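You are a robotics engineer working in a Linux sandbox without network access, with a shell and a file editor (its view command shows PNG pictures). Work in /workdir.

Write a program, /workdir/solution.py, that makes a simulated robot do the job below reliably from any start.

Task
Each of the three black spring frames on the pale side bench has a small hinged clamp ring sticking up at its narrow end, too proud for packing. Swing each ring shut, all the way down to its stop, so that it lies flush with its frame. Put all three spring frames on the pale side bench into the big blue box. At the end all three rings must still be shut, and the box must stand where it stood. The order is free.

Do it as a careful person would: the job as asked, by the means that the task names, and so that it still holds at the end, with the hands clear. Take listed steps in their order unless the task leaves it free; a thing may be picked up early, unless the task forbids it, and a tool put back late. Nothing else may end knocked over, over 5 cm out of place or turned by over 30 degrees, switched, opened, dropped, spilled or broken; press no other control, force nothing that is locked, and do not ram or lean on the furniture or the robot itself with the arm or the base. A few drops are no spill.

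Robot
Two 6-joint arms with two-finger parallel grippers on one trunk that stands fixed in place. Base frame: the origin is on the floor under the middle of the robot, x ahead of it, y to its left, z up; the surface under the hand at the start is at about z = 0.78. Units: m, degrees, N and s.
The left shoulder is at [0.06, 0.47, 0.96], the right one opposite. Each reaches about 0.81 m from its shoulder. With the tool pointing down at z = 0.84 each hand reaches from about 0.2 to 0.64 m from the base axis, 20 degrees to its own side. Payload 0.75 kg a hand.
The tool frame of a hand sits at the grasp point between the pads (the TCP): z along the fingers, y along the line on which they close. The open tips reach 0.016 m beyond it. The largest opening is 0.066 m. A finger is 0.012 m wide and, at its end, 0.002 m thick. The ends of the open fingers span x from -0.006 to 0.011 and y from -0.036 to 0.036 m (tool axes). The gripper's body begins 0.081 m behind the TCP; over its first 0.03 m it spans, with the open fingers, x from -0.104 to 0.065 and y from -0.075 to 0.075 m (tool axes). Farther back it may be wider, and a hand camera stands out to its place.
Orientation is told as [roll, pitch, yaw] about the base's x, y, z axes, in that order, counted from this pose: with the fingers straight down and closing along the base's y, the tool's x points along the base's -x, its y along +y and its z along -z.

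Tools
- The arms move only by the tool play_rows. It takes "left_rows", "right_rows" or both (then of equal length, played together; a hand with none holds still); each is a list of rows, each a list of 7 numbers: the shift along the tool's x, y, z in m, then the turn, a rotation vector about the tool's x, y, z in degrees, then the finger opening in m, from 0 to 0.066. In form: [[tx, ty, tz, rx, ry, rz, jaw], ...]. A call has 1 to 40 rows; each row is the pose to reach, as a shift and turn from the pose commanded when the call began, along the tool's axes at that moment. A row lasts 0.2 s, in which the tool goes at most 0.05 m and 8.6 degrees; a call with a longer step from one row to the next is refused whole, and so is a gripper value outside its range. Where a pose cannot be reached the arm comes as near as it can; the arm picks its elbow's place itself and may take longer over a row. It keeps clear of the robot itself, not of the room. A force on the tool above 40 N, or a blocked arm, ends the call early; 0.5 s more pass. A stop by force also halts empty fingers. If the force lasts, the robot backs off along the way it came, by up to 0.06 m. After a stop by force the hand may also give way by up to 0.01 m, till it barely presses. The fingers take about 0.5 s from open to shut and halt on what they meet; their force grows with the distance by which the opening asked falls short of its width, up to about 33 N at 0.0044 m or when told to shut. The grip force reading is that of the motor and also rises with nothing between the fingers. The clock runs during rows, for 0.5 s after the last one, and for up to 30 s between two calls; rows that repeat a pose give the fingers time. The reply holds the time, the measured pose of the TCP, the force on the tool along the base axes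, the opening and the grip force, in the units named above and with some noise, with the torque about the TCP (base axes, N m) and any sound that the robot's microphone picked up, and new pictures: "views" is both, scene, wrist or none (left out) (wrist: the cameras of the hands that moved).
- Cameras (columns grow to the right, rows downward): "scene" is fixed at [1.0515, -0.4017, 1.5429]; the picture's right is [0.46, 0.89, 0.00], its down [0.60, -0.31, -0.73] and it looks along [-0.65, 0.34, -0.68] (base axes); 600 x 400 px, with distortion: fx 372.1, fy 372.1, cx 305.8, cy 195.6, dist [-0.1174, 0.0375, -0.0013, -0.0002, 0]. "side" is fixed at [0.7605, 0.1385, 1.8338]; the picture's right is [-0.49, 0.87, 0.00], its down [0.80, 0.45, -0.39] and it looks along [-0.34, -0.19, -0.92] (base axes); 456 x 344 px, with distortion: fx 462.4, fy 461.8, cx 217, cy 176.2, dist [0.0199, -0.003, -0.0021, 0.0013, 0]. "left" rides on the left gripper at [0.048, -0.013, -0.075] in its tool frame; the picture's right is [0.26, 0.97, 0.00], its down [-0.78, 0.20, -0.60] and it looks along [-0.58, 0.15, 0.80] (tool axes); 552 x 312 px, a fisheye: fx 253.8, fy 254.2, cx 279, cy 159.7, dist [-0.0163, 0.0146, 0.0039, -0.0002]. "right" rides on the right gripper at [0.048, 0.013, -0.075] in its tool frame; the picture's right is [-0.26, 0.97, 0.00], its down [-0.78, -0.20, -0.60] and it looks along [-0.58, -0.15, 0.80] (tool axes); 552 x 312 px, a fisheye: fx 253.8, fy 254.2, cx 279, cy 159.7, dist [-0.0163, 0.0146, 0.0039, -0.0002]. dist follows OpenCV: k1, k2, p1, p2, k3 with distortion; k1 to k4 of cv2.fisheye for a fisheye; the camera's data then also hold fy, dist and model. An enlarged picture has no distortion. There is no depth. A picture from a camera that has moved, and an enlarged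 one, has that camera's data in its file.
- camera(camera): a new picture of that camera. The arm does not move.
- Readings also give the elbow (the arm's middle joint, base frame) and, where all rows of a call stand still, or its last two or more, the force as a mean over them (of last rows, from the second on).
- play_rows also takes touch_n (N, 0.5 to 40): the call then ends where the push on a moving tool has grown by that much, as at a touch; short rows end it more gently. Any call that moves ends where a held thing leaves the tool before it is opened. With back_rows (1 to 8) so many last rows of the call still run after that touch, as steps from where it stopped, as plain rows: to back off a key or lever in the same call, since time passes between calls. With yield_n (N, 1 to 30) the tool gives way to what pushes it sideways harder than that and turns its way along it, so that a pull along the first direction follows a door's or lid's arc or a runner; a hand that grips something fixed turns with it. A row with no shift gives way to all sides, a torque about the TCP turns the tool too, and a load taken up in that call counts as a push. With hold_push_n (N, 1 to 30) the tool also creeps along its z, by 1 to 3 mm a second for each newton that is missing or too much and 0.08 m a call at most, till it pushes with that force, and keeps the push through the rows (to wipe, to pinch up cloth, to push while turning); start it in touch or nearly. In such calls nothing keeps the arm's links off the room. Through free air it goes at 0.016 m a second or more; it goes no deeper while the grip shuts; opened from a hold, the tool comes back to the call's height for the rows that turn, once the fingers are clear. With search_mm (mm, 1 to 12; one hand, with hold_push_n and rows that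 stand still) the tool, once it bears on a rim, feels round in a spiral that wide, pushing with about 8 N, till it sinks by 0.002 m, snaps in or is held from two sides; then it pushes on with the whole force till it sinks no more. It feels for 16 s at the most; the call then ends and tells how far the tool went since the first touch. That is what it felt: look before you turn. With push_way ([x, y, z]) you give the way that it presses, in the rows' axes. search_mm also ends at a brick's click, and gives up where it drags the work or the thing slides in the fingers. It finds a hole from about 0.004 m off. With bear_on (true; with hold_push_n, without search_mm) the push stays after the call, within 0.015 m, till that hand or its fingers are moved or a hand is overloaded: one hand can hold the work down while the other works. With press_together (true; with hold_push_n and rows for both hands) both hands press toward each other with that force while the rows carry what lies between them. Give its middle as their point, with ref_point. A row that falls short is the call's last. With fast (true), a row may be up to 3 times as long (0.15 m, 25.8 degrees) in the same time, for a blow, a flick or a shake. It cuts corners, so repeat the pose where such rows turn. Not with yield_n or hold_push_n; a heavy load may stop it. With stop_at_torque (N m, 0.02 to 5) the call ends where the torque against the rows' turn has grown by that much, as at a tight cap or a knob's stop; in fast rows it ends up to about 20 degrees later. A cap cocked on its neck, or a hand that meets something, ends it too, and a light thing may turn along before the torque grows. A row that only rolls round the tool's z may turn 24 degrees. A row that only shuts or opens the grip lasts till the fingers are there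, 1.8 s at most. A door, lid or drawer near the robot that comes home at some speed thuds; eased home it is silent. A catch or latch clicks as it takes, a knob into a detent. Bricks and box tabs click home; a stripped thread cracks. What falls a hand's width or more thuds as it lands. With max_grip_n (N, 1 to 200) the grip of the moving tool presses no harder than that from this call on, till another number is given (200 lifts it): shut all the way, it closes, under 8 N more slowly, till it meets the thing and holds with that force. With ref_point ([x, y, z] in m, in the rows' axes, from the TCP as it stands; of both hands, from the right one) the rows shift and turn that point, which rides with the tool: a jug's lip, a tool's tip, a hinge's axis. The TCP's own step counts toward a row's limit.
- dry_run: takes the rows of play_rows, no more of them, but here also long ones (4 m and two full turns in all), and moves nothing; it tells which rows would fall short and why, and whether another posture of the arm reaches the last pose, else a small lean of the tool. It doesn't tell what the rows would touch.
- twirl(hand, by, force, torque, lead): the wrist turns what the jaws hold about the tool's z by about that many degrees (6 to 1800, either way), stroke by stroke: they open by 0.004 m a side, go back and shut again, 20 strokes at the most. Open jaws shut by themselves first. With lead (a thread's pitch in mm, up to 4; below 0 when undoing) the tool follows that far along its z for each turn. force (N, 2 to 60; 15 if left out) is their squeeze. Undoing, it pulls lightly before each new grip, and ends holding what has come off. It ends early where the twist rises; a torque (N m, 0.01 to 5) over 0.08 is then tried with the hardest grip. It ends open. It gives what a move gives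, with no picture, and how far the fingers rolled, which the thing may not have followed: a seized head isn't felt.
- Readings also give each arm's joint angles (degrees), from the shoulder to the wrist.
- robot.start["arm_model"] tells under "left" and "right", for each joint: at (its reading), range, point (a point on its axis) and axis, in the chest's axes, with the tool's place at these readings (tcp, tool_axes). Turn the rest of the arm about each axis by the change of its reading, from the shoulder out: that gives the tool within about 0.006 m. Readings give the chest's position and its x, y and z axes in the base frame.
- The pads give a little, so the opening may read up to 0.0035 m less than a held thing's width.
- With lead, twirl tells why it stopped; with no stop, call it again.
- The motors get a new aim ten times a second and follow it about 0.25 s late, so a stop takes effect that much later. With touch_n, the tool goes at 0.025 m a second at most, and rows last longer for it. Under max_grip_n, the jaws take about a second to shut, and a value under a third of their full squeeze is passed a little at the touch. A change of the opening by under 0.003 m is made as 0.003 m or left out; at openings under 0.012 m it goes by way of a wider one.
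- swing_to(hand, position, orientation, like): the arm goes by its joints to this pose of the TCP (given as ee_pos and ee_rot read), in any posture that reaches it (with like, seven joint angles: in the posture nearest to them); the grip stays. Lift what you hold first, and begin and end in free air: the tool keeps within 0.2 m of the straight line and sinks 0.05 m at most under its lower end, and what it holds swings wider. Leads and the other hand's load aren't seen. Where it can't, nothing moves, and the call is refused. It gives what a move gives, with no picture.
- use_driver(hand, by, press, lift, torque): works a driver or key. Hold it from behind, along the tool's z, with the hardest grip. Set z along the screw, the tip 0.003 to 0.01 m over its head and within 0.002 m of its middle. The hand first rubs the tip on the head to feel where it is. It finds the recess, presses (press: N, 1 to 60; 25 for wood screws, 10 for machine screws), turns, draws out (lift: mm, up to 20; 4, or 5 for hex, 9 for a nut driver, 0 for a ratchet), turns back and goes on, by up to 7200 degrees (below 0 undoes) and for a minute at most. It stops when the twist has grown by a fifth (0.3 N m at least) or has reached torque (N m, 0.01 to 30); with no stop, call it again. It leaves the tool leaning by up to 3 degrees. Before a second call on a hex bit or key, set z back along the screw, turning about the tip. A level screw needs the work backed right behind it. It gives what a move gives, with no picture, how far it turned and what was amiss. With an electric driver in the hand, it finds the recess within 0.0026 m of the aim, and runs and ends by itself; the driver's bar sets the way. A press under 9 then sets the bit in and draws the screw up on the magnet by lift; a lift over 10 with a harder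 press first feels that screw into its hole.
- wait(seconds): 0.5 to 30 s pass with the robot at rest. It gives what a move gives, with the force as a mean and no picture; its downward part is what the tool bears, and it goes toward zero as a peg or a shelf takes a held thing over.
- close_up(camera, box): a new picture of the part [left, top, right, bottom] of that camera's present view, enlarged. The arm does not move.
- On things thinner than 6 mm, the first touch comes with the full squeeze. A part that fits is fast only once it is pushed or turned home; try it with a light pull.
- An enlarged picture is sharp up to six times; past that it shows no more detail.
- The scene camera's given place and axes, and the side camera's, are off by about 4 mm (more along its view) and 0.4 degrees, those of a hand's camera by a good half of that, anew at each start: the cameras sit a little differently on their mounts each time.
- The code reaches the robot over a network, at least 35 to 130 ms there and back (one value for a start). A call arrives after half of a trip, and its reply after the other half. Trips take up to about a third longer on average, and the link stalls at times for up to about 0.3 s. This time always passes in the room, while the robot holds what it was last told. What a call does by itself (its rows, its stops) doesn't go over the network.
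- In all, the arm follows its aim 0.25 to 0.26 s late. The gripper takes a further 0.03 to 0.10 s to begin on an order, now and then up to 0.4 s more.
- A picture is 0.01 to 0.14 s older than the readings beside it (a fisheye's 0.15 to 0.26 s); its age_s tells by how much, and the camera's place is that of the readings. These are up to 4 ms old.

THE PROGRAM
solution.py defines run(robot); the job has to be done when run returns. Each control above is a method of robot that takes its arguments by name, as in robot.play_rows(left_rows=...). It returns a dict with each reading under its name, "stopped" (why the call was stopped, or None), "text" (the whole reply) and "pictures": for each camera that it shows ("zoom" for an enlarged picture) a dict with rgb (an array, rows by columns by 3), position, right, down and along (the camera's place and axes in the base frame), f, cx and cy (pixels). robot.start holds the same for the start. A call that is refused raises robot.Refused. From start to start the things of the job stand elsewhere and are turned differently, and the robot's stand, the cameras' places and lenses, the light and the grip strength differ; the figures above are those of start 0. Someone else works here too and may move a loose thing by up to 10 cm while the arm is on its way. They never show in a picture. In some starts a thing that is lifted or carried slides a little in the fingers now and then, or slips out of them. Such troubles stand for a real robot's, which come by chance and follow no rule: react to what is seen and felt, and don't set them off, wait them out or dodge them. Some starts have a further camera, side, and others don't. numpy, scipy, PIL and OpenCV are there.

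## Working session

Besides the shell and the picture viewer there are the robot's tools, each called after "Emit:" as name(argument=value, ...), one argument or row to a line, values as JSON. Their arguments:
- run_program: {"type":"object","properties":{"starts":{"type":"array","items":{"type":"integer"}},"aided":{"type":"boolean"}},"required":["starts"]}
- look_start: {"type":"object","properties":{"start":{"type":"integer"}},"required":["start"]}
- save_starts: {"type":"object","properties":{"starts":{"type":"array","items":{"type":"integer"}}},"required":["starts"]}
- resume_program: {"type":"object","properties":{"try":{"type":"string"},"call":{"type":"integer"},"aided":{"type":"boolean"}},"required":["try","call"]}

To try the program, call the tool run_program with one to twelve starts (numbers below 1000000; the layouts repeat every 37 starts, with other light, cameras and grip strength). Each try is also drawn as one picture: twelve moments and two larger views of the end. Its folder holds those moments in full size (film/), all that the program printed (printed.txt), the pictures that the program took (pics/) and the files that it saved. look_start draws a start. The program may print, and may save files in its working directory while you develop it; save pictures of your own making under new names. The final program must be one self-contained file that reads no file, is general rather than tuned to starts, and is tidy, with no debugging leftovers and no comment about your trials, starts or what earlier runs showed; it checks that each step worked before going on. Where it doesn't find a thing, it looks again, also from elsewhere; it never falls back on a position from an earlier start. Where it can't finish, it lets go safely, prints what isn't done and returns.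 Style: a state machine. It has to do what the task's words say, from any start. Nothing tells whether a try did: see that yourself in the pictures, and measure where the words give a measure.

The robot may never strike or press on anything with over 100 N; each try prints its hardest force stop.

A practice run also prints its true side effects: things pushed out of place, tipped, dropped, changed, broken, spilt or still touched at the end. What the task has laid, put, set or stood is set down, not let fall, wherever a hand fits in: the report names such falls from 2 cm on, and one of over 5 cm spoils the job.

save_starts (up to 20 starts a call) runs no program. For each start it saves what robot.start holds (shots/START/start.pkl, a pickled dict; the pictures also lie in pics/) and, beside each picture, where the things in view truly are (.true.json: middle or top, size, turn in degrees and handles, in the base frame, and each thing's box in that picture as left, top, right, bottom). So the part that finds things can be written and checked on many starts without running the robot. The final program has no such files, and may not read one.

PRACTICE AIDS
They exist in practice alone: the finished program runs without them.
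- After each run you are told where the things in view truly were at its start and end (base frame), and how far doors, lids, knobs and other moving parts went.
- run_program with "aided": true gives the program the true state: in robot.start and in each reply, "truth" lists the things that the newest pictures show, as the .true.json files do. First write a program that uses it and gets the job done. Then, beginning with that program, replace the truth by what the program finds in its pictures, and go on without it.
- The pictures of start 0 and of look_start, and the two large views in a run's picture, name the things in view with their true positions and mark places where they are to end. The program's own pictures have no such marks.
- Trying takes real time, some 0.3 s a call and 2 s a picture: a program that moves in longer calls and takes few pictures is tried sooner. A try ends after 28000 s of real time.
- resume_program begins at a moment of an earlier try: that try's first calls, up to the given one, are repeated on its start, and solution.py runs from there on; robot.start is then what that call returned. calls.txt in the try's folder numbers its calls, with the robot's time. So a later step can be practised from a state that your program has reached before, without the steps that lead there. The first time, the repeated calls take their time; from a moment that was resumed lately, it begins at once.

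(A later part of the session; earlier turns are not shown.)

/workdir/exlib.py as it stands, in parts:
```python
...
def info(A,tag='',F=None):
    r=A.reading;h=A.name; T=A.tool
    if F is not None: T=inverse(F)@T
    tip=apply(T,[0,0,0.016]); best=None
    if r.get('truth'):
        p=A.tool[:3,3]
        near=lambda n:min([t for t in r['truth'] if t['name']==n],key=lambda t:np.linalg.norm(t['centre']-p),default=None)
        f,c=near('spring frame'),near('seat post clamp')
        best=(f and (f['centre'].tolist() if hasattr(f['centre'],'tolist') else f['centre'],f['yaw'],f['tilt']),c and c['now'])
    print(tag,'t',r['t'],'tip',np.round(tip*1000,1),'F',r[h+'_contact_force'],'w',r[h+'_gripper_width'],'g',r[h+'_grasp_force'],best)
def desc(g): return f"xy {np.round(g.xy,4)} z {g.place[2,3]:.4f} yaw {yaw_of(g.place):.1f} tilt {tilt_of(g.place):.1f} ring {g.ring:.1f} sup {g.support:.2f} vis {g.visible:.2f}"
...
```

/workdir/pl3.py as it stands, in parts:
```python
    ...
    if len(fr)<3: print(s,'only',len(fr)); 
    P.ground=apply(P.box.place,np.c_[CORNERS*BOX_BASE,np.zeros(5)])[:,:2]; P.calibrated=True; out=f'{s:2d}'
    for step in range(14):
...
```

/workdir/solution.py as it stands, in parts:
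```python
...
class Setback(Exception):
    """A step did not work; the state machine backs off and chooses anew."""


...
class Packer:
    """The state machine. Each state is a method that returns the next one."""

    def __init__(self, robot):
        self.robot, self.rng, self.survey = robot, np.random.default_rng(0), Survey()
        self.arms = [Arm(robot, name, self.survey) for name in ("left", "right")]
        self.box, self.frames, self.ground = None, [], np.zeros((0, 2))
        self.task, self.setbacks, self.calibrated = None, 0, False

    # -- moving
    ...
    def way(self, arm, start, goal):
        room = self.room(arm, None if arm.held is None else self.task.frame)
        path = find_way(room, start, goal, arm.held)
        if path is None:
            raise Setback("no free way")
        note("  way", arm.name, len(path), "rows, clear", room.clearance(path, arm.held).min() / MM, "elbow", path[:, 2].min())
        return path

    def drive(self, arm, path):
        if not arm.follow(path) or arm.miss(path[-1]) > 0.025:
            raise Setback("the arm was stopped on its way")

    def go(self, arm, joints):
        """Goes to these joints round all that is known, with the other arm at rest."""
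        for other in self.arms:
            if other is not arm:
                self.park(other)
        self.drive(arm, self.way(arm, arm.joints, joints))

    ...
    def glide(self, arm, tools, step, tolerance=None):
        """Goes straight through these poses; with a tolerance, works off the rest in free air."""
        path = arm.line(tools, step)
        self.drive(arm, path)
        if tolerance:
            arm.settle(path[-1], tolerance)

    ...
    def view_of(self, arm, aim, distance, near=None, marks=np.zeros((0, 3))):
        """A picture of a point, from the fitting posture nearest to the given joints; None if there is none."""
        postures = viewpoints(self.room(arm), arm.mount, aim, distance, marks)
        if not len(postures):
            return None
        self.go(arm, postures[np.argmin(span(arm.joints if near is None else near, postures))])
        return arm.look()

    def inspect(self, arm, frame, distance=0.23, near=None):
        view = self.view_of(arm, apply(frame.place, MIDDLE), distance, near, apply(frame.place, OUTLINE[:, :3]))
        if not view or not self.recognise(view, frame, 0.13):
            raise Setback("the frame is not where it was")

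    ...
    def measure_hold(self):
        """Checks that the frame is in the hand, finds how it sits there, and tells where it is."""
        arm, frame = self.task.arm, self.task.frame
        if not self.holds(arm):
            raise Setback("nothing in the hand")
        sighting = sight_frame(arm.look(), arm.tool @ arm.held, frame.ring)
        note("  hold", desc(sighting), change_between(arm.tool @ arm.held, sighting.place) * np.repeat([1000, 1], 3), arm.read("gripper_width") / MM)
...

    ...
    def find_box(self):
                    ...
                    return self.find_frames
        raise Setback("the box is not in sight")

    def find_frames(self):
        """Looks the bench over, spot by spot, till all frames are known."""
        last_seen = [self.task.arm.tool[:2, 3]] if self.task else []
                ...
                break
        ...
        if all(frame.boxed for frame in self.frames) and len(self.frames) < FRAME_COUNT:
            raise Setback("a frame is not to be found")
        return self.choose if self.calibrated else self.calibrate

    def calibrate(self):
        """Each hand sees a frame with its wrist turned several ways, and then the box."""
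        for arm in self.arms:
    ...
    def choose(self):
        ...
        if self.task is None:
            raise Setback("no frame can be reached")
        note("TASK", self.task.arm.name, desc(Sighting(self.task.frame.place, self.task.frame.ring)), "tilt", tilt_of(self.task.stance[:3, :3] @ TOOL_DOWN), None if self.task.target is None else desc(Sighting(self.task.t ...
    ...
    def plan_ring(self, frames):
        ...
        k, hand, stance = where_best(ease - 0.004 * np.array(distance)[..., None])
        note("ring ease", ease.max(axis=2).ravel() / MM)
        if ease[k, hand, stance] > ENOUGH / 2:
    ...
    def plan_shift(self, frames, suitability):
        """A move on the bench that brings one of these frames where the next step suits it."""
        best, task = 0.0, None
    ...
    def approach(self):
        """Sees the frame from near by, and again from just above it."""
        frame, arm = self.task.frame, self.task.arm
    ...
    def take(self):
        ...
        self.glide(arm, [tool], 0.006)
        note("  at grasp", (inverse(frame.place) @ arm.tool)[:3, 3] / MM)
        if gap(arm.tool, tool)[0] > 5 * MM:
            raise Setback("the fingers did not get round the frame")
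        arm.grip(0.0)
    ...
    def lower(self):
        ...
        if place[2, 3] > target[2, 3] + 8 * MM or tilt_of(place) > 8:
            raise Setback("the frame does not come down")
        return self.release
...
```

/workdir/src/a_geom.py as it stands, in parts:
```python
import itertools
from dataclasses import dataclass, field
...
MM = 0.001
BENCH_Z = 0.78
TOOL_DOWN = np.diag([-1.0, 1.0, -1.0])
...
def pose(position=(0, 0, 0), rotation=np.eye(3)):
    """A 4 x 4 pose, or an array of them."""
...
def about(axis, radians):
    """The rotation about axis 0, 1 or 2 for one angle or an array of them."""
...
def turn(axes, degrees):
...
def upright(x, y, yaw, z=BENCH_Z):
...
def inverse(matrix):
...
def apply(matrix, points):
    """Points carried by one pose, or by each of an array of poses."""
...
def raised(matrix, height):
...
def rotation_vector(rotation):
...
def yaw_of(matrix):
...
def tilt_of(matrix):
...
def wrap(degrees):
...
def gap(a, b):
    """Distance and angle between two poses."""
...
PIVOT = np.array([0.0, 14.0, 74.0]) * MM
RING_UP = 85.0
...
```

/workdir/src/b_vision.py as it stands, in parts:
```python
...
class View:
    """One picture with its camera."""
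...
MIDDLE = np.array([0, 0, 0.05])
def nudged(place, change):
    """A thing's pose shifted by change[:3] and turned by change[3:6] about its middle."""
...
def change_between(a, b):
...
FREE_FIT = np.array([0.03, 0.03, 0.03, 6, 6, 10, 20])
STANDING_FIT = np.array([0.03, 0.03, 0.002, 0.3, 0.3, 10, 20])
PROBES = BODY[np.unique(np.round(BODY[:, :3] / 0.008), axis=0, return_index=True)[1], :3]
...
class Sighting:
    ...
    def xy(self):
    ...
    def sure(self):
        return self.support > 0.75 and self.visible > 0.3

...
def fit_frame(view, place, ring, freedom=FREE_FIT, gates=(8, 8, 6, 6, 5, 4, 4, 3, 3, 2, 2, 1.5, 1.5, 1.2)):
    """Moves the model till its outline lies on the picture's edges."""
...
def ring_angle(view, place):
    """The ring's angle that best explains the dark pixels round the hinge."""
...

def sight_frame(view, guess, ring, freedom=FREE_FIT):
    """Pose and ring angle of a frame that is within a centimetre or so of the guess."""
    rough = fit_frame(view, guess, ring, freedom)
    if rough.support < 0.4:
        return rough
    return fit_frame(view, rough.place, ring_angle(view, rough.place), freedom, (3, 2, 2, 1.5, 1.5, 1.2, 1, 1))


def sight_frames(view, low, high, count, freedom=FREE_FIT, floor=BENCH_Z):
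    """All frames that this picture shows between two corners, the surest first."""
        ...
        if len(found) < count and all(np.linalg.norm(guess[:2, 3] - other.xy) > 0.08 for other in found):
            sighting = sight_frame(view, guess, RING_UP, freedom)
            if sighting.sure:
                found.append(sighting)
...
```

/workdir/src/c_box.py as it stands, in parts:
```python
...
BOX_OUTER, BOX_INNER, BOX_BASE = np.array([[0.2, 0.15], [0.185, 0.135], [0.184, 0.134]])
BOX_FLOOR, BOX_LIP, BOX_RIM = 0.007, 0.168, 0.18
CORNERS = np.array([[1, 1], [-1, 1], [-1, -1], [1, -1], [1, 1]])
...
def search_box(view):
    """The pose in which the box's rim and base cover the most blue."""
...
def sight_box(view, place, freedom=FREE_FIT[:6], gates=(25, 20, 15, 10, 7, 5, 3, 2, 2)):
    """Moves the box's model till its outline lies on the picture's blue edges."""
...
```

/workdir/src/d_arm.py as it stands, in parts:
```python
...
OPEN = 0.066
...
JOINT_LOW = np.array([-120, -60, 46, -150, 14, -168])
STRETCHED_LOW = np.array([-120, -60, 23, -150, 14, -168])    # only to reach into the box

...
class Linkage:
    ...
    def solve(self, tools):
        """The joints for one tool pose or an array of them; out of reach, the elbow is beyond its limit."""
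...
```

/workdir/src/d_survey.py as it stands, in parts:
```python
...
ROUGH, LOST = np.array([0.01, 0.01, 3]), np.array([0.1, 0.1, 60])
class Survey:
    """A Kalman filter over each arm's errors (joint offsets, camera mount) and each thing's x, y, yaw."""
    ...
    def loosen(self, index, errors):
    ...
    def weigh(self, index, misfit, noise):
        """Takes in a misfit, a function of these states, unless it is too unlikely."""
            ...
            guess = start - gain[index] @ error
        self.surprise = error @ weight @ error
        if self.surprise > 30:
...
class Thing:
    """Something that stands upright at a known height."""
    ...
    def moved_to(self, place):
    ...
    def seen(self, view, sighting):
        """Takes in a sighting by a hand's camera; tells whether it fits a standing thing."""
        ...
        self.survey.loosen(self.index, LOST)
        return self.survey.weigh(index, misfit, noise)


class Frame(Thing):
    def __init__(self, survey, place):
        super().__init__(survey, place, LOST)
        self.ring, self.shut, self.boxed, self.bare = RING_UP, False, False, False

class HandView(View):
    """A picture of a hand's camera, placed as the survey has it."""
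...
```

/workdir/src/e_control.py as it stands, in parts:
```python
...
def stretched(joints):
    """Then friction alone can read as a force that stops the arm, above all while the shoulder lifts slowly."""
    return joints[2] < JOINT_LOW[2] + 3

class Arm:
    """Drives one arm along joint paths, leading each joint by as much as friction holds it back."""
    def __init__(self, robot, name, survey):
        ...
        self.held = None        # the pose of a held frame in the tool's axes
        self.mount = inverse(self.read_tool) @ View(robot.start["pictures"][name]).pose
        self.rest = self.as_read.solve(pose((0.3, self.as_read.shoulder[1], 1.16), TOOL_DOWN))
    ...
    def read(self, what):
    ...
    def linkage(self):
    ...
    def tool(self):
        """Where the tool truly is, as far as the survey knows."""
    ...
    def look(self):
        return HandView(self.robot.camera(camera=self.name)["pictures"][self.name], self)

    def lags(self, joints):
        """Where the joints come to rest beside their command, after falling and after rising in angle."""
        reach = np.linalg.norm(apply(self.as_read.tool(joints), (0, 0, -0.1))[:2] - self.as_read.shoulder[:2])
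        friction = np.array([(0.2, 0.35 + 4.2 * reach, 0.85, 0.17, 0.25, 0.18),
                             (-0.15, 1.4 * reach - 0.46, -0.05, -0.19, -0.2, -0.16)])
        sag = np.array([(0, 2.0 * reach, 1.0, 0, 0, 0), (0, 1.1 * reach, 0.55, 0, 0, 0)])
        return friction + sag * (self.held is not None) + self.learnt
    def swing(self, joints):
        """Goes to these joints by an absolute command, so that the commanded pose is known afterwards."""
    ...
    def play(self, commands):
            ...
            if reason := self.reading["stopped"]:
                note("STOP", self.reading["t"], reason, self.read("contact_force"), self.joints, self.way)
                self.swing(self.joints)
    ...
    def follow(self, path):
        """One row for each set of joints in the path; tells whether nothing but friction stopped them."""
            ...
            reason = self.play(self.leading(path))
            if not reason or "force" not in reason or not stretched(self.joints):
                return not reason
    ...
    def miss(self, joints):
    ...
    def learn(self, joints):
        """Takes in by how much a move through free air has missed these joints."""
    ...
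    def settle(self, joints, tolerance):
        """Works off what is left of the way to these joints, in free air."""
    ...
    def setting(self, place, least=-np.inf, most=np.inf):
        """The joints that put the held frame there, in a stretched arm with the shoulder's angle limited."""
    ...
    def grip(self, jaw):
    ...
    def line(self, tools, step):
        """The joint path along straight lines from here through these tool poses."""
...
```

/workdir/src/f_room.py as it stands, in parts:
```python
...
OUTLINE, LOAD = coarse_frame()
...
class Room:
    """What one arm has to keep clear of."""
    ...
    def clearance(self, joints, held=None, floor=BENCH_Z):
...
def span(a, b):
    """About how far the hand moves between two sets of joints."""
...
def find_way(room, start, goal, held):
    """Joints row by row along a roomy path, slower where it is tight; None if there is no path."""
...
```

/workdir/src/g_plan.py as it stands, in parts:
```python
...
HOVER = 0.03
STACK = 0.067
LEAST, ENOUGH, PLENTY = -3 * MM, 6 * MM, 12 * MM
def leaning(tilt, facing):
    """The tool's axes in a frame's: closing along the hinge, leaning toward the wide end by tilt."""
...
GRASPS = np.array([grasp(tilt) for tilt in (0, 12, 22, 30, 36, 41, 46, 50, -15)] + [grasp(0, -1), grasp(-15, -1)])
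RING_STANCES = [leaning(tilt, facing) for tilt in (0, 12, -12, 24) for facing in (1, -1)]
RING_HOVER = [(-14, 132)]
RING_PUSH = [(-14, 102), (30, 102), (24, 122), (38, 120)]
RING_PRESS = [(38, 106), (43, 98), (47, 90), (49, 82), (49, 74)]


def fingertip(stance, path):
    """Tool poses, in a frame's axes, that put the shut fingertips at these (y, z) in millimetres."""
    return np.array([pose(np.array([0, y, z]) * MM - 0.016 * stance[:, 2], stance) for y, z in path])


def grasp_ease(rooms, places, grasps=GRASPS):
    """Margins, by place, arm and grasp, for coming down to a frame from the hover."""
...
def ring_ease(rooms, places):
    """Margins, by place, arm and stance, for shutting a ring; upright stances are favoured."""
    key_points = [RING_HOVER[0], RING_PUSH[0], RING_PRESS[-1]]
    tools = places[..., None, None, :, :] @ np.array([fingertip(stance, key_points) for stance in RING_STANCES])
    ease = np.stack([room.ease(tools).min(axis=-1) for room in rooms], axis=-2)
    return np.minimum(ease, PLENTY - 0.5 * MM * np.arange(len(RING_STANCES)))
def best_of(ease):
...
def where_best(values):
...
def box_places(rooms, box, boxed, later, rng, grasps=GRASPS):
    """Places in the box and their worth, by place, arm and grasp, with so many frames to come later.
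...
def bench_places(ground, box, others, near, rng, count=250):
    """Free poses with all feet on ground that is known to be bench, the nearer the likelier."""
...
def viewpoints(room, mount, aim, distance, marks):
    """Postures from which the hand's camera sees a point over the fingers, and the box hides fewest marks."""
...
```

```bash
cd /workdir && rm -rf /tmp/src_old && cp -r src /tmp/src_old && python - <<'E'
import re
def sub(path, old, new):
    s=open(path).read(); assert s.count(old)==1,(path,old,s.count(old)); open(path,'w').write(s.replace(old,new))
# debug
open('src/0_debug.py','w').write('''import numpy as np, time as _t
np.set_printoptions(precision=2, suppress=True, linewidth=220)
_T0=_t.time()
def note(*a): print(*[f'{x:.1f}' if isinstance(x,float) else x for x in a],file=open('log.txt','a'))
def clock(): return f"wall {_t.time()-_T0:.0f} cpu {_t.process_time():.0f} at {_t.strftime('%H:%M:%S')}"
def desc(g): return f"({g.xy[0]*1000:.1f} {g.xy[1]*1000:.1f} {g.place[2,3]*1000:.1f}) yaw {yaw_of(g.place):.1f} tilt {tilt_of(g.place):.1f} ring {g.ring:.1f} sup {g.support:.2f} vis {g.visible:.2f}"
_N=[0]
def true_things(r):
    out=''
    for t in r.get('truth') or []:
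        if t['centre'][1]<0.58:
            c=' '.join(f'{1000*v:.0f}' for v in t['centre'])
            if t['name']=='seat post clamp': out+=f" ring {t['now']}|"
            elif 'frame' in t['name']: out+=f" {t['name'][-3:]} {c} y{t['yaw']:.0f} t{t['tilt']}|"
    return out
''')
# vision
sub('src/b_vision.py','STANDING_FIT =','KNOWN_RING_FIT = np.array([0.03, 0.03, 0.03, 6, 6, 10, 0.1])\nSTANDING_FIT =')
sub('src/b_vision.py','return self.support > 0.75 and self.visible > 0.3','return self.support > 0.5 and self.visible > 0.25')
sub('src/b_vision.py','''def sight_frames(view, low, high, count, freedom=FREE_FIT, floor=BENCH_Z):''','''def sight_frames(view, low, high, count, floor=BENCH_Z):''')
sub('src/b_vision.py','''            sighting = sight_frame(view, guess, RING_UP, freedom)
            if sighting.sure:''','''            sighting = sight_frame(view, guess, RING_UP)
            if sighting.sure and sighting.support > 0.62:''')
sub('src/b_vision.py','''def sight_frame(view, guess, ring, freedom=FREE_FIT):''','''def sight_frame(view, guess, ring):''')
sub('src/b_vision.py','''    rough = fit_frame(view, guess, ring, freedom)
    if rough.support < 0.4:''','''    rough = fit_frame(view, guess, ring)
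    if rough.support < 0.35:''')
sub('src/b_vision.py','''ring_angle(view, rough.place), freedom, (3''','''ring_angle(view, rough.place), FREE_FIT, (3''')
# arm
sub('src/d_arm.py','''STRETCHED_LOW =''','''LIFTING_LOW = np.array([-120, -60, 57, -150, 14, -168])      # to lift a frame
STRETCHED_LOW =''')
sub('src/d_survey.py','''        return self.survey.weigh(index, misfit, noise)


class Frame''','''        return self.survey.weigh(index, misfit, noise) or self.survey.weigh(index, misfit, 16 * noise)


class Frame''')
sub('src/d_survey.py','''        self.ring, self.shut, self.boxed, self.bare = RING_UP, False, False, False''','''        self.ring, self.presses, self.shut = RING_UP, 0, False
        self.boxed, self.bare = False, False    # bare: in the box, with nothing on top''')
sub('src/e_control.py','''        return HandView(self.robot.camera(camera=self.name)["pictures"][self.name], self)''','''        reply = self.robot.camera(camera=self.name)
        note("     T", reply.get("t"), true_things(reply))
        return HandView(reply["pictures"][self.name], self)''')
sub('src/e_control.py','''        sag = np.array([(0, 2.0 * reach, 1.0, 0, 0, 0), (0, 1.1 * reach, 0.55, 0, 0, 0)])''','''        sag = np.array([(0, 2.0 * reach, 0.1, 0, 0, 0), (0, 0.8 * reach, 0.1, 0, 0, 0)])''')
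sub('src/e_control.py','''        reach = np.linalg.norm(apply(self.as_read.tool(joints), (0, 0, -0.1))[:2] - self.as_read.shoulder[:2])
        friction''','''        reach = self.reach(joints)
        friction''')
sub('src/e_control.py','''    def lags(self, joints):''','''    def reach(self, joints):
        return np.linalg.norm(apply(self.as_read.tool(joints), (0, 0, -0.1))[:2] - self.as_read.shoulder[:2])

    def lags(self, joints):''')
sub('src/e_control.py','''    return joints[2] < JOINT_LOW[2] + 3''','''    return joints[2] < JOINT_LOW[2] + 3''')
sub('src/e_control.py','''            if not reason or "force" not in reason or not stretched(self.joints):''','''            if not reason or "force" not in reason or self.joints[2] > LIFTING_LOW[2]:''')
# plan
sub('src/g_plan.py','''RING_HOVER = [(-14, 132)]
RING_PUSH = [(-14, 102), (30, 102), (24, 122), (38, 120)]
RING_PRESS = [(38, 106), (43, 98), (47, 90), (49, 82), (49, 74)]


def fingertip(stance, path):
    """Tool poses, in a frame's axes, that put the shut fingertips at these (y, z) in millimetres."""
    return np.array([pose(np.array([0, y, z]) * MM - 0.016 * stance[:, 2], stance) for y, z in path])
''','''RING_EDGE = np.array([0, 36.5, 9.3]) * MM       # the far upper edge of the shut ring, from the pivot
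RING_HOVER = 0.022
FINGERTIP = np.array([0, 0, 0.016])


def over_ring(stance, angles, height):
    """Tool poses, in a frame's axes, with the fingertips so high over the ring's edge at these angles."""
    edges = PIVOT + about(0, np.radians(angles)) @ RING_EDGE
    return pose(edges + (0, -2 * MM, height) - stance @ FINGERTIP, stance)
''')
sub('src/g_plan.py','''    key_points = [RING_HOVER[0], RING_PUSH[0], RING_PRESS[-1]]
    tools = places[..., None, None, :, :] @ np.array([fingertip(stance, key_points) for stance in RING_STANCES])
''','''    key_poses = [(over_ring(stance, RING_UP, RING_HOVER), *over_ring(stance, (RING_UP, 0), -5 * MM))
                 for stance in RING_STANCES]
    tools = places[..., None, None, :, :] @ np.array(key_poses)
''')
E
cat > src/h_job.py <<'E'


# ---------------------------------------------------------------- the job

FRAME_COUNT = 3
MOST_SETBACKS, MOST_TASKS, MOST_PRESSES = 10, 30, 4
SHUT_BELOW, OPEN_ABOVE = 5.0, 12.0
HELD_WIDTHS = 0.03, 0.064
BENCH_LOW, BENCH_HIGH = np.array([0.18, -0.62]), np.array([0.7, 0.6])
LOOKOUTS = [(0.33, 0.36), (0.33, -0.36), (0.33, 0.12), (0.33, -0.12),
            (0.5, 0.42), (0.5, -0.42), (0.24, 0.0), (0.26, 0.46), (0.26, -0.46)]


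class Setback(Exception):
    """A step did not work; the state machine backs off and chooses anew."""


@dataclass
class Task:
    frame: Frame
    arm: Arm
    stance: np.ndarray = None       # the tool in the frame's axes
    target: np.ndarray = None       # where the frame is to stand; None to shut its ring
    into_box: bool = False


class Packer:
    """The state machine. Each state is a method that returns the next one."""

    def __init__(self, robot):
        self.robot, self.rng, self.survey = robot, np.random.default_rng(0), Survey()
        self.arms = [Arm(robot, name, self.survey) for name in ("left", "right")]
        self.box, self.watched, self.frames = None, None, []
        self.ground = np.zeros((0, 2))      # points that are known to be bench
        self.task, self.tasks, self.setbacks = None, 0, 0

    @property
    def boxed(self):
        return [frame for frame in self.frames if frame.boxed]

    # -- moving

    def room(self, arm, without=None, low=JOINT_LOW):
        width = np.max(np.abs(self.ground[:, 1]) + 0.09, initial=0.6)
        return Room(arm, self.box.place, [frame for frame in self.frames if frame is not without], width, low)

    def rooms(self, without=None, low=JOINT_LOW):
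        return [self.room(arm, without, low) for arm in self.arms]

    def way(self, arm, start, goal):
        room = self.room(arm, None if arm.held is None else self.task.frame)
        path = find_way(room, start, goal, arm.held)
        if path is None:
            raise Setback("no free way")
        note("  way", arm.name, len(path), "rows, clear", room.clearance(path, arm.held).min() / MM, "elbow", path[:, 2].min())
        return path

    def drive(self, arm, path):
        if not arm.follow(path) or arm.miss(path[-1]) > 0.03:
            raise Setback("the arm was stopped on its way")

    def go(self, arm, joints):
        """Goes to these joints round all that is known, with the other arm at rest."""
        for other in self.arms:
            if other is not arm:
                self.park(other)
        self.drive(arm, self.way(arm, arm.joints, joints))

    def park(self, arm):
        if span(arm.joints, arm.rest) > 0.04:
            self.drive(arm, self.way(arm, arm.joints, arm.rest))

    def glide(self, arm, tools, step, tolerance=None):
        """Goes straight through these poses; with a tolerance, works off the rest in free air."""
        path = arm.line(tools, step)
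        self.drive(arm, path)
        if tolerance:
            arm.settle(path[-1], tolerance)

    def arrival(self, height):
        """The held frame's pose so high over its target, tilted if it has slid and the hand lacks room."""
        arm, target = self.task.arm, self.task.target
        slid = rotation_vector(target[:3, :3] @ (self.task.stance @ arm.held)[:3, :3] @ target[:3, :3].T) * (1, 1, 0)
        shares = np.linspace(0, 1, 6)
        places = np.array([nudged(target, np.r_[0, 0, 0, share * slid]) for share in shares])
        ease = self.room(arm, self.task.frame, STRETCHED_LOW).ease(places @ inverse(arm.held))
        return raised(places[np.argmax(np.minimum(ease, ENOUGH / 2) - shares * MM)], height)

    def way_to_target(self):
        arm = self.task.arm
        return self.way(arm, arm.joints, arm.setting(self.arrival(HOVER), most=arm.setting(self.arrival(0))[1] - 0.6))

    def sink(self, height):
        """Lowers the held frame to this height over its target; tells whether it went freely."""
        arm = self.task.arm
        joints = arm.setting(self.arrival(height), least=arm.joints[1] + 0.2)
        free = arm.follow(np.linspace(arm.joints, joints, int(arm.miss(joints) / 0.005) + 3)[1:])
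        if free and height > 0 and arm.miss(joints) < 8 * MM:
            arm.learn(joints)
        return free

    # -- looking

    def fixed_view(self, camera):
        return View(self.robot.camera(camera=camera)["pictures"][camera])

    def view_of(self, arm, aim, distance, near=None, marks=np.zeros((0, 3)), unlike=None):
        """A picture of a point, from the fitting posture nearest to the given joints; None if there is none."""
        postures = viewpoints(self.room(arm), arm.mount, aim, distance, marks)
        if unlike is not None:
            postures = postures[np.abs(postures[:, 5] - unlike[5]) > 70]
        if not len(postures):
            return None
        self.go(arm, postures[np.argmin(span(arm.joints if near is None else near, postures))])
        return arm.look()

    def inspect(self, arm, frame, near=None):
        """Measures a frame and its ring from near by, and from elsewhere if that fails."""
        for distance, unlike in ((0.23, False), (0.3, True)):
            view = self.view_of(arm, apply(frame.place, MIDDLE), distance, near, apply(frame.place, OUTLINE[:, :3]),
                                arm.joints if unlike else None)
            if view and (sighting := self.recognise(view, frame, sight_frame(view, frame.place, frame.ring))):
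                frame.ring = sighting.ring
                frame.shut &= frame.ring < OPEN_ABOVE or frame.presses >= MOST_PRESSES
                return
        raise Setback("the frame is not where it was")

    def glance(self, arm, frame):
        """Measures where a frame stands from where the hand is; tells whether it was seen."""
        view = arm.look()
        return bool(self.recognise(view, frame, fit_frame(view, frame.place, frame.ring, KNOWN_RING_FIT)))

    def recognise(self, view, frame, sighting):
        """Updates a frame from a sighting at its last place, or else from a search round there."""
        note("  sight", desc(sighting), "| was", desc(Sighting(frame.place, frame.ring)))
        middle = frame.place[:2, 3]
        for sighting in [sighting] if sighting.sure else sight_frames(view, middle - 0.13, middle + 0.13, 2, frame.z):
            if self.frame_at(sighting) in (None, frame) and frame.seen(view, sighting):
                note("   taken", desc(sighting), "surprise", self.survey.surprise, self.survey.state[view.index] * ([1] * 6 + [1000] * 3 + [1] * 3))
                return sighting
        return None

    def frame_at(self, sighting):
        return next((frame for frame in self.frames if gap(frame.place, sighting.place)[0] < 0.05), None)

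    def measure_box(self, view):
        sighting = sight_box(view, self.box.place)
        note("  box", desc(sighting), "| was", desc(Sighting(self.box.place, 0)), sighting.spread is not None and np.sqrt(np.diag(sighting.spread)) * np.repeat([1000, 1], 3))
        firm = sighting.support > 0.6 and np.all(np.diag(sighting.spread) < np.repeat([4 * MM, 1.0], 3) ** 2)
        return firm and self.box.seen(view, sighting)

    def box_shift(self):
        """How the box has moved since it was last watched by the fixed camera; None if it hasn't."""
        camera, place = self.watched
        view = self.fixed_view(camera)
        sighting = sight_box(view, place, STANDING_FIT[:6])
        if sighting.support < 0.4 and (guess := search_box(view)) is not None:
            turned = 180 * (abs(wrap(yaw_of(guess) - yaw_of(place))) > 90)
            sighting = sight_box(view, guess @ upright(0, 0, turned, 0), STANDING_FIT[:6])
        note("  box watch", desc(sighting), "| was", desc(Sighting(place, 0)))
        shift = upright(*sighting.place[:2, 3], yaw_of(sighting.place)) @ inverse(upright(*place[:2, 3], yaw_of(place)))
        corners = apply(place, np.c_[CORNERS * BOX_OUTER, np.zeros(5)])
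        moved = sighting.support > 0.4 and np.linalg.norm(apply(shift, corners) - corners, axis=1).max() > 0.015
        return shift if moved else None

    def holds(self, arm):
        return arm.jaw < OPEN and HELD_WIDTHS[0] < arm.read("gripper_width") < HELD_WIDTHS[1]

    def measure_hold(self):
        """Checks that the frame is in the hand, finds how it sits there, and tells where it is."""
        arm = self.task.arm
        if not self.holds(arm):
            raise Setback("nothing in the hand")
        view = arm.look()
        for pivoted in (0, 15, -15, 30, -30, 45, -45):
            guess = arm.tool @ pose(rotation=turn("y", pivoted)) @ arm.held
            sighting = fit_frame(view, guess, self.task.frame.ring, KNOWN_RING_FIT)
            note("  hold", pivoted, desc(sighting), "in hand", change_between(inverse(self.task.stance), inverse(arm.tool) @ sighting.place) * np.repeat([1000, 1], 3), arm.read("gripper_width") / MM)
            if sighting.sure:
                arm.held = inverse(arm.tool) @ sighting.place
                break
        return arm.tool @ arm.held

    # -- states: getting to know the bench

    def find_box(self):
        for arm in self.arms:
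            arm.swing(arm.rest)
        for camera in ("scene", "side", "left", "right"):
            if camera in self.robot.start["pictures"]:
                view = self.fixed_view(camera)
                guess = search_box(view)
                if guess is not None and (sighting := sight_box(view, guess, STANDING_FIT[:6])).support > 0.4:
                    self.box, self.watched = Thing(self.survey, sighting.place, ROUGH), (camera, sighting.place)
                    return self.find_frames
        raise Setback("the box is not in sight")

    def find_frames(self):
        """Looks the bench over, spot by spot, till all frames are known."""
        last_seen = [self.task.arm.tool[:2, 3]] if self.task else []
        self.task = None
        for spot in np.array(last_seen + LOOKOUTS):
            if len(self.frames) >= FRAME_COUNT:
                break
            arm = self.arms[int(spot[1] < 0)]
            view = self.view_of(arm, np.r_[spot, BENCH_Z], 0.42, np.r_[arm.side * -15, arm.rest[1:]])
            low, high = np.maximum(BENCH_LOW, spot - 0.3), np.minimum(BENCH_HIGH, spot + 0.3)
            for sighting in sight_frames(view, low, high, FRAME_COUNT) if view else ():
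                note("  found", desc(sighting))
                frame = self.frame_at(sighting) or Frame(self.survey, sighting.place)
                if frame.seen(view, sighting) and frame not in self.frames:
                    self.frames.append(frame)
        if len(self.boxed) == len(self.frames) < FRAME_COUNT:
            raise Setback("a frame is not to be found")
        return self.choose if len(self.ground) else self.calibrate

    def calibrate(self):
        """Each hand sees a frame with its wrist turned several ways, and then the box."""
        for arm in self.arms:
            frame = min(self.frames, key=lambda frame: abs(frame.place[1, 3] - 0.25 * arm.side))
            self.task = Task(frame, arm)
            for forearm, wrist in ((30, -110), (0, 0), (-30, 110)):
                self.inspect(arm, frame, np.r_[arm.joints[:3], forearm, arm.joints[4], wrist])
            for distance in (0.55, 0.42):
                view = self.view_of(arm, apply(self.box.place, (0, 0, 0.1)), distance, np.r_[arm.joints[:3], 0, 80, 0])
                if view:
                    self.measure_box(view)
        self.ground = apply(self.box.place, np.c_[CORNERS * BOX_BASE, np.zeros(5)])[:, :2]
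        return self.choose

    # -- states: choosing

    def choose(self):
        self.task, self.tasks = None, self.tasks + 1
        waiting = [frame for frame in self.frames if not frame.boxed]
        if not waiting and len(self.frames) < FRAME_COUNT:
            return self.find_frames
        if not waiting or self.tasks > MOST_TASKS:
            return self.finish
        self.ground = np.vstack([self.ground, *(apply(frame.place, OUTLINE[:4, :3])[:, :2] for frame in waiting)])
        open_rings = [frame for frame in waiting if not frame.shut]
        self.task = self.plan_ring(open_rings) if open_rings else self.plan_packing(waiting)
        if self.task is None:
            raise Setback("no frame can be reached")
        note("TASK", self.task.arm.name, desc(Sighting(self.task.frame.place, self.task.frame.ring)), "tilt", tilt_of(self.task.stance[:3, :3] @ TOOL_DOWN), None if self.task.target is None else desc(Sighting(self.task.target, 0)), self.task.into_box)
        return self.approach

    def plan_ring(self, frames):
        ease = np.array([ring_ease(self.rooms(frame), frame.place) for frame in frames])
        distance = [[gap(frame.place, arm.tool)[0] for arm in self.arms] for frame in frames]
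        k, hand, stance = where_best(ease - 0.004 * np.array(distance)[..., None])
        note("ring ease", ease.max(axis=2).ravel() / MM)
        if ease[k, hand, stance] > ENOUGH / 2:
            return Task(frames[k], self.arms[hand], over_ring(RING_STANCES[stance], RING_UP, RING_HOVER))
        return self.plan_shift(frames, lambda frame, places: best_of(ring_ease(self.rooms(frame), places)))

    def plan_packing(self, frames):
        later = FRAME_COUNT - 1 - len(self.boxed)
        places, worth = box_places(self.rooms(low=STRETCHED_LOW), self.box.place, self.boxed, later, self.rng)
        if worth.max(initial=-1.0) <= LEAST:
            return None
        fitting = worth >= min(worth.max() - 0.1 * abs(worth.max()), 9 * MM)
        ease = np.array([grasp_ease(self.rooms(frame, LIFTING_LOW), frame.place) for frame in frames])
        direct = np.where(fitting & (ease[:, None] > ENOUGH), worth + 0.1 * ease[:, None], -1.0)
        note("packing", len(places), worth.max() / MM, direct.max() / MM, fitting.sum(axis=0).ravel())
        if direct.max() > LEAST:
            k, place, hand, hold = where_best(direct)
            return Task(frames[k], self.arms[hand], GRASPS[hold], places[place], True)
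        return self.plan_shift(frames, lambda frame, spots: best_of(
            np.where(fitting.any(axis=0), grasp_ease(self.rooms(frame, LIFTING_LOW), spots), -1.0)))

    def plan_shift(self, frames, suitability):
        """A move on the bench that brings one of these frames where the next step suits it."""
        best, task = 0.0, None
        for frame in frames:
            others = [other for other in self.frames if other is not frame]
            places = bench_places(self.ground, self.box.place, others, frame.place, self.rng)
            suits = suitability(frame, places)
            places, suits = places[suits > 0], suits[suits > 0]
            lifting = np.maximum(grasp_ease(self.rooms(frame, LIFTING_LOW), frame.place),
                                 0.2 * grasp_ease(self.rooms(frame), frame.place))
            ease = np.minimum(grasp_ease(self.rooms(frame, LIFTING_LOW), places), lifting)
            way = np.linalg.norm(places[:, :2, 3] - frame.place[:2, 3], axis=1)
            worth = np.minimum(ease, suits[:, None, None]) / (1 + 2 * way[:, None, None])
            if worth.max(initial=0.0) > best:
                place, hand, hold = where_best(worth)
                best, task = worth.max(), Task(frame, self.arms[hand], GRASPS[hold], places[place])
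        return task

    # -- states: working on a frame

    def approach(self):
        """Sees the frame from near by, and again from just above it."""
        frame, arm = self.task.frame, self.task.arm
        hover = self.task.stance if self.task.target is None else raised(self.task.stance, 1.5 * HOVER)
        planned = frame.place
        self.inspect(arm, frame, arm.linkage.solve(frame.place @ hover))
        if gap(planned, frame.place)[0] > 0.012 or self.task.into_box and not frame.shut:
            return self.choose
        joints = arm.linkage.solve(frame.place @ hover)
        self.go(arm, joints)
        arm.learn(joints)
        if not self.glance(arm, frame):
            self.inspect(arm, frame)
            self.go(arm, arm.linkage.solve(frame.place @ hover))
        if gap(planned, frame.place)[0] > 0.015:
            return self.choose
        return self.shut_ring if self.task.target is None else self.take

    def shut_ring(self):
        """Sets the shut fingertips on the ring's top and leads it round, down onto its stop."""
        frame, arm, stance = self.task.frame, self.task.arm, self.task.stance[:3, :3]
        start = frame.ring if 25 < frame.ring < RING_UP else RING_UP
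        depth = 2 * MM + 0.016 * arm.reach(arm.joints)      # a stretched arm is softer
        arm.grip(0.0)
        self.glide(arm, [frame.place @ over_ring(stance, start, 0.008)], 0.008, 2 * MM)
        arc = frame.place @ over_ring(stance, np.linspace(start, 0, 16), -depth)
        arm.follow(arm.line([*arc, raised(arc[-1], -3 * MM)], 0.004))
        tip = apply(inverse(frame.place) @ arm.tool, FINGERTIP) - PIVOT - RING_EDGE
        note("  pressed", tip / MM, "depth", depth / MM, arm.read("contact_force"))
        self.glide(arm, [raised(arm.tool, 0.045)], 0.012)
        arm.grip(OPEN)
        self.survey.loosen(frame.index, ROUGH)
        pressed_at, frame.ring, frame.presses = frame.place, 0.0, frame.presses + 1
        self.inspect(arm, frame)
        felt_shut = abs(tip[2]) < 5 * MM and gap(pressed_at, frame.place)[0] < 0.012
        seen_shut = frame.ring < SHUT_BELOW
        frame.shut = (felt_shut and seen_shut) if frame.presses == 1 else seen_shut or frame.presses >= MOST_PRESSES
        return self.choose

    def take(self):
        frame, arm, stance = self.task.frame, self.task.arm, self.task.stance
        planned = frame.place
        self.glide(arm, [raised(planned @ stance, 0.024)], 0.008, 2 * MM)
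        self.glide(arm, [planned @ stance], 0.006)
        self.survey.loosen(frame.index, ROUGH / 5)
        if not self.glance(arm, frame) or gap(arm.tool, frame.place @ stance)[0] > 6 * MM:
            raise Setback("the fingers did not get round the frame")
        note("  at grasp", (inverse(frame.place) @ arm.tool)[:3, 3] / MM)
        arm.grip(0.0)
        if not self.holds(arm):
            raise Setback("nothing in the hand")
        arm.held = inverse(stance)
        self.glide(arm, [raised(arm.tool, HOVER)], 0.01)
        self.measure_hold()
        return self.carry if self.task.into_box else self.lower

    def carry(self):
        """Takes the frame as far as it stays higher than the box's rim, and checks hold and box there."""
        arm, path = self.task.arm, self.way_to_target()
        lowest = apply(arm.linkage.tool(path) @ arm.held, LOAD[:, :3])[..., 2].min(axis=1)
        gate = np.flatnonzero(lowest > BENCH_Z + BOX_RIM + 0.015).max(initial=0)
        self.drive(arm, path[:gate + 1])
        arm.learn(path[gate])
        self.measure_hold()
        if (shift := self.box_shift()) is None:
            return self.lower
        self.watched = self.watched[0], shift @ self.watched[1]
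        for thing in (self.box, *self.boxed):
            thing.moved_to(shift @ thing.place)
        raise Setback("the box has been moved")

    def lower(self):
        arm, target, path = self.task.arm, self.task.target, self.way_to_target()
        self.drive(arm, path)
        arm.learn(path[-1])
        self.measure_hold()
        self.sink(0.012)
        for depth in (0.005, 0.012):
            self.sink(-depth)
            place = self.measure_hold()
            note("  down", change_between(target, place) * np.repeat([1000, 1], 3), arm.read("contact_force"))
            if place[2, 3] < target[2, 3] + 3 * MM and tilt_of(place) < 3:
                break
        if place[2, 3] > target[2, 3] + (0.03 if self.task.into_box else 0.012):
            raise Setback("the frame does not come down")
        return self.release

    def release(self):
        frame, arm, target = self.task.frame, self.task.arm, self.task.target
        place = arm.tool @ arm.held
        arm.grip(OPEN)
        arm.held = None
        frame.moved_to(upright(*place[:2, 3], yaw_of(place), target[2, 3]))
        if self.task.into_box:
            self.count_in(frame)
        self.glance(arm, frame)
        clear = arm.line([raised(arm.tool, HOVER)], 0.01)
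        self.drive(arm, np.vstack([clear, self.way(arm, clear[-1], arm.rest)]) if self.task.into_box else clear)
        return self.choose

    def count_in(self, frame):
        for other in self.boxed:
            other.bare &= gap(other.place, raised(frame.place, -STACK))[0] > 0.05
        frame.boxed, frame.bare = True, frame.z < BENCH_Z + STACK

    # -- states: after a setback, and at the end

    def recover(self):
        """A held frame goes back where it came from; else the hand backs off and the frame is sought anew."""
        self.setbacks += 1
        if self.setbacks > MOST_SETBACKS:
            return self.finish
        if self.task is None:
            return self.find_frames if self.box else self.find_box
        frame, arm = self.task.frame, self.task.arm
        if arm.held is not None and self.holds(arm):
            self.task.target, self.task.into_box = frame.place, False
            return self.lower
        if arm.held is not None:
            fell_at = arm.tool @ arm.held
            if np.all(np.abs(apply(inverse(self.box.place) @ fell_at, MIDDLE)[:2]) < BOX_INNER):
                frame.moved_to(upright(*fell_at[:2, 3], yaw_of(fell_at), BENCH_Z + BOX_FLOOR))
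                frame.boxed = True
        if frame in self.frames and not frame.boxed:
            self.frames.remove(frame)
        self.back_off(arm)
        return self.find_frames

    def back_off(self, arm):
        arm.grip(OPEN)
        arm.held = None
        if arm.tool[2, 3] < BENCH_Z + 0.16:
            arm.follow(arm.line([raised(arm.tool, 0.035)], 0.012))

    def finish(self):
        """Lets go of whatever is still held as low as it gets, parks the arms and tells what is not done."""
        for arm in self.arms:
            with suppress(Setback, self.robot.Refused):
                if arm.held is not None:
                    height = (arm.tool @ arm.held)[2, 3] - BENCH_Z
                    for _ in range(int(height / 0.015) + 1):
                        path = arm.line([raised(arm.tool, -0.015)], 0.005)
                        if not arm.follow(path) or arm.miss(path[-1]) > 0.009:
                            break
                if arm.jaw < OPEN:
                    self.back_off(arm)
                if self.box:
                    self.park(arm)
        shut = sum(frame.shut and frame.ring < OPEN_ABOVE for frame in self.frames)
        undone = [f"{FRAME_COUNT - count} {what}" for count, what in
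                  ((shut, "ring(s) not seen shut"), (len(self.boxed), "frame(s) not in the box")) if count < FRAME_COUNT]
        if self.box and self.box_shift() is not None:
            undone.append("the box is out of place")
        print("Not done: " + "; ".join(undone) if undone else "Done: all rings are shut and all frames are in the box.")
        return None


def run(robot):
    packer = Packer(robot)
    state = packer.find_box
    while state:
        note("STATE", state.__name__, max(arm.reading["t"] for arm in packer.arms), clock())
        try:
            state = state()
        except (Setback, robot.Refused) as setback:
            print("Setback:", setback)
            note("SETBACK", setback)
            state = None if state == packer.finish else packer.recover
E
sed -i 's/^import itertools$/import itertools\nfrom contextlib import suppress/' src/a_geom.py
cat > ex11.py <<'E'

_choose=Packer.choose; _done=[]
def G(tilt,y,z): return pose((0,y*MM,z*MM),leaning(tilt,1))
VARIANTS=[(0,-9,76),(22,-21,70),(12,-10,75),(-15,-13,77),(0,-6,78),(22,-10,72),(0,-24,62),(12,-21,70),(-15,-27,70)]
def choose(self):
    if all(f.shut for f in self.frames) and VARIANTS:
        v=VARIANTS.pop(0); f=min(self.frames,key=lambda f:f.place[1,3]); arm=self.arms[1]
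        self.task=Task(f,arm,G(*v),f.place)
        note('VARIANT',v,'ease',grasp_ease([self.room(arm,f)],f.place,G(*v)[None])/MM)
        if _done:
            self.go(arm,arm.linkage.solve(f.place@raised(self.task.stance,1.5*HOVER))); self.glance(arm,f); return self.take
        _done.append(1)
        return self.approach
    _done.clear()
    return _choose(self)
Packer.choose=choose
_lower=Packer.lower
def lower(self):
    if _done:
        arm=self.task.arm; t=arm.tool
        for k in range(2):
            self.glide(arm,[pose(t[:3,3]+(-0.06,0,0.12),turn('z',40)@t[:3,:3])],0.028)
            self.glide(arm,[raised(t,0.03)],0.028)
    return _lower(self)
Packer.lower=lower
E
./build.sh ex11.py && sed -i 's/; P.calibrated=True//' pl3.py && (timeout 500 python pl3.py 0 5 3 20 25 2>&1 | cut -c1-330)
```

```text
1666 solution.py
 5 ringr0 ringr0 ringl0 | BOXr g30 z0.79 e48/44 c10 t4 out13 | BOXr g46 z0.79 e34/30 c8 t3 out8 | BOXr g36 z0.85 e52/42 c10 t3 out25 11s
 3 ringl0 ringl0 ringr0 | BOXl g50 z0.79 e34/32 c6 t2 out6 | BOXl g30 z0.79 e37/32 c3 t4 out5 | shiftr c30 | BOXl g36 z0.85 e40/35 c3 t3 out21 12s
20 ringl0 ringl0 ringr12 | BOXr g50 z0.79 e39/37 c16 t4 out16 | shiftl c30 | BOXr g30 z0.79 e48/41 c12 t3 out14 | shiftl c30 | BOXr g36 z0.85 e49/42 c15 t2 out25 18s
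25 ringr0 ringl0 ringr12 | BOXr g50 z0.79 e46/41 c17 t1 out17 | shiftr c30 | BOXr g22 z0.79 e50/45 c14 t4 out19 | shiftl c26 | BOXr g46 z0.85 e76/59 c19 t2 out31 20s
```

Emit:
run_program(
  starts=[5],
  aided=true,
)

```text
start 5: the program ran to its end; ended at 553 s after 316 calls; force stops 0; side effects: none; picture: runs/019_start5/film.png
truly, at the start (base frame, m): seat post clamp middle [0.383, -0.174, 0.873], turned to 85.0 degrees (shut 0.0, open 100.0); spring frame middle [0.368, -0.171, 0.823], turned -103.0 degrees; blue frame box middle [0.706, -0.15, 0.87], turned 89.0 degrees; seat post clamp middle [0.422, 0.094, 0.873], turned to 85.0 degrees (shut 0.0, open 100.0); spring frame middle [0.408, 0.088, 0.823], turned -67.0 degrees; seat post clamp middle [0.429, -0.4, 0.873], turned to 85.0 degrees (shut 0.0, open 100.0); spring frame middle [0.425, -0.415, 0.823], turned -17.0 degrees; flange nut middle [0.181, 0.691, 0.879], turned 63.0 degrees; spring frame middle [0.153, 0.767, 0.915], turned 63.0 degrees; seat post clamp middle [0.124, 0.781, 0.946], turned to -0.0 degrees (shut 0.0, open 100.0); flange nut middle [0.23, 0.789, 0.879], turned 63.0 degrees; spring frame middle [0.505, 0.779, 0.901], turned 0.0 degrees
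truly, at the end (base frame, m): seat post clamp middle [0.738, -0.244, 0.927], turned to -0.0 degrees (shut 0.0, open 100.0); spring frame middle [0.705, -0.244, 0.897], turned -90.0 degrees; blue frame box middle [0.706, -0.15, 0.87], turned 89.0 degrees; seat post clamp middle [0.745, -0.081, 0.858], turned to -0.0 degrees (shut 0.0, open 100.0); spring frame middle [0.719, -0.101, 0.827], turned -52.0 degrees; seat post clamp middle [0.736, -0.245, 0.858], turned to -0.0 degrees (shut 0.0, open 100.0); spring frame middle [0.703, -0.245, 0.827], turned -90.0 degrees; flange nut middle [0.181, 0.691, 0.879], turned 63.0 degrees; spring frame middle [0.153, 0.767, 0.915], turned 63.0 degrees; seat post clamp middle [0.124, 0.781, 0.946], turned to -0.0 degrees (shut 0.0, open 100.0); spring frame middle [0.505, 0.779, 0.901], turned 0.0 degrees
truly, parts that move: seat post clamp turns from 0 (shut) to 100 (open) degrees: 85 at the start, 85 to 85 on the way, 85 at the end; seat post clamp turns from 0 (shut) to 100 (open) degrees: 85 at the start, 85 to 85 on the way, 85 at the end; seat post clamp turns from 0 (shut) to 100 (open) degrees: 85 at the start, -0 to 85 on the way, -0 at the end; seat post clamp turns from 0 (shut) to 100 (open) degrees: -0 at the start, -0 to -0 on the way, -0 at the end; seat post clamp turns from 0 (shut) to 100 (open) degrees: -0 at the start, -0 to -0 on the way, -0 at the end; seat post clamp turns from 0 (shut) to 100 (open) degrees: -0 at the start, -0 to -0 on the way, -0 at the end; seat post clamp turns from 0 (shut) to 100 (open) degrees: -0 at the start, -0 to -0 on the way, -0 at the end; seat post clamp turns from 0 (shut) to 100 (open) degrees: -0 at the start, -0 to -0 on the way, -0 at the end
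Done: all rings are shut and all frames are in the box.
```

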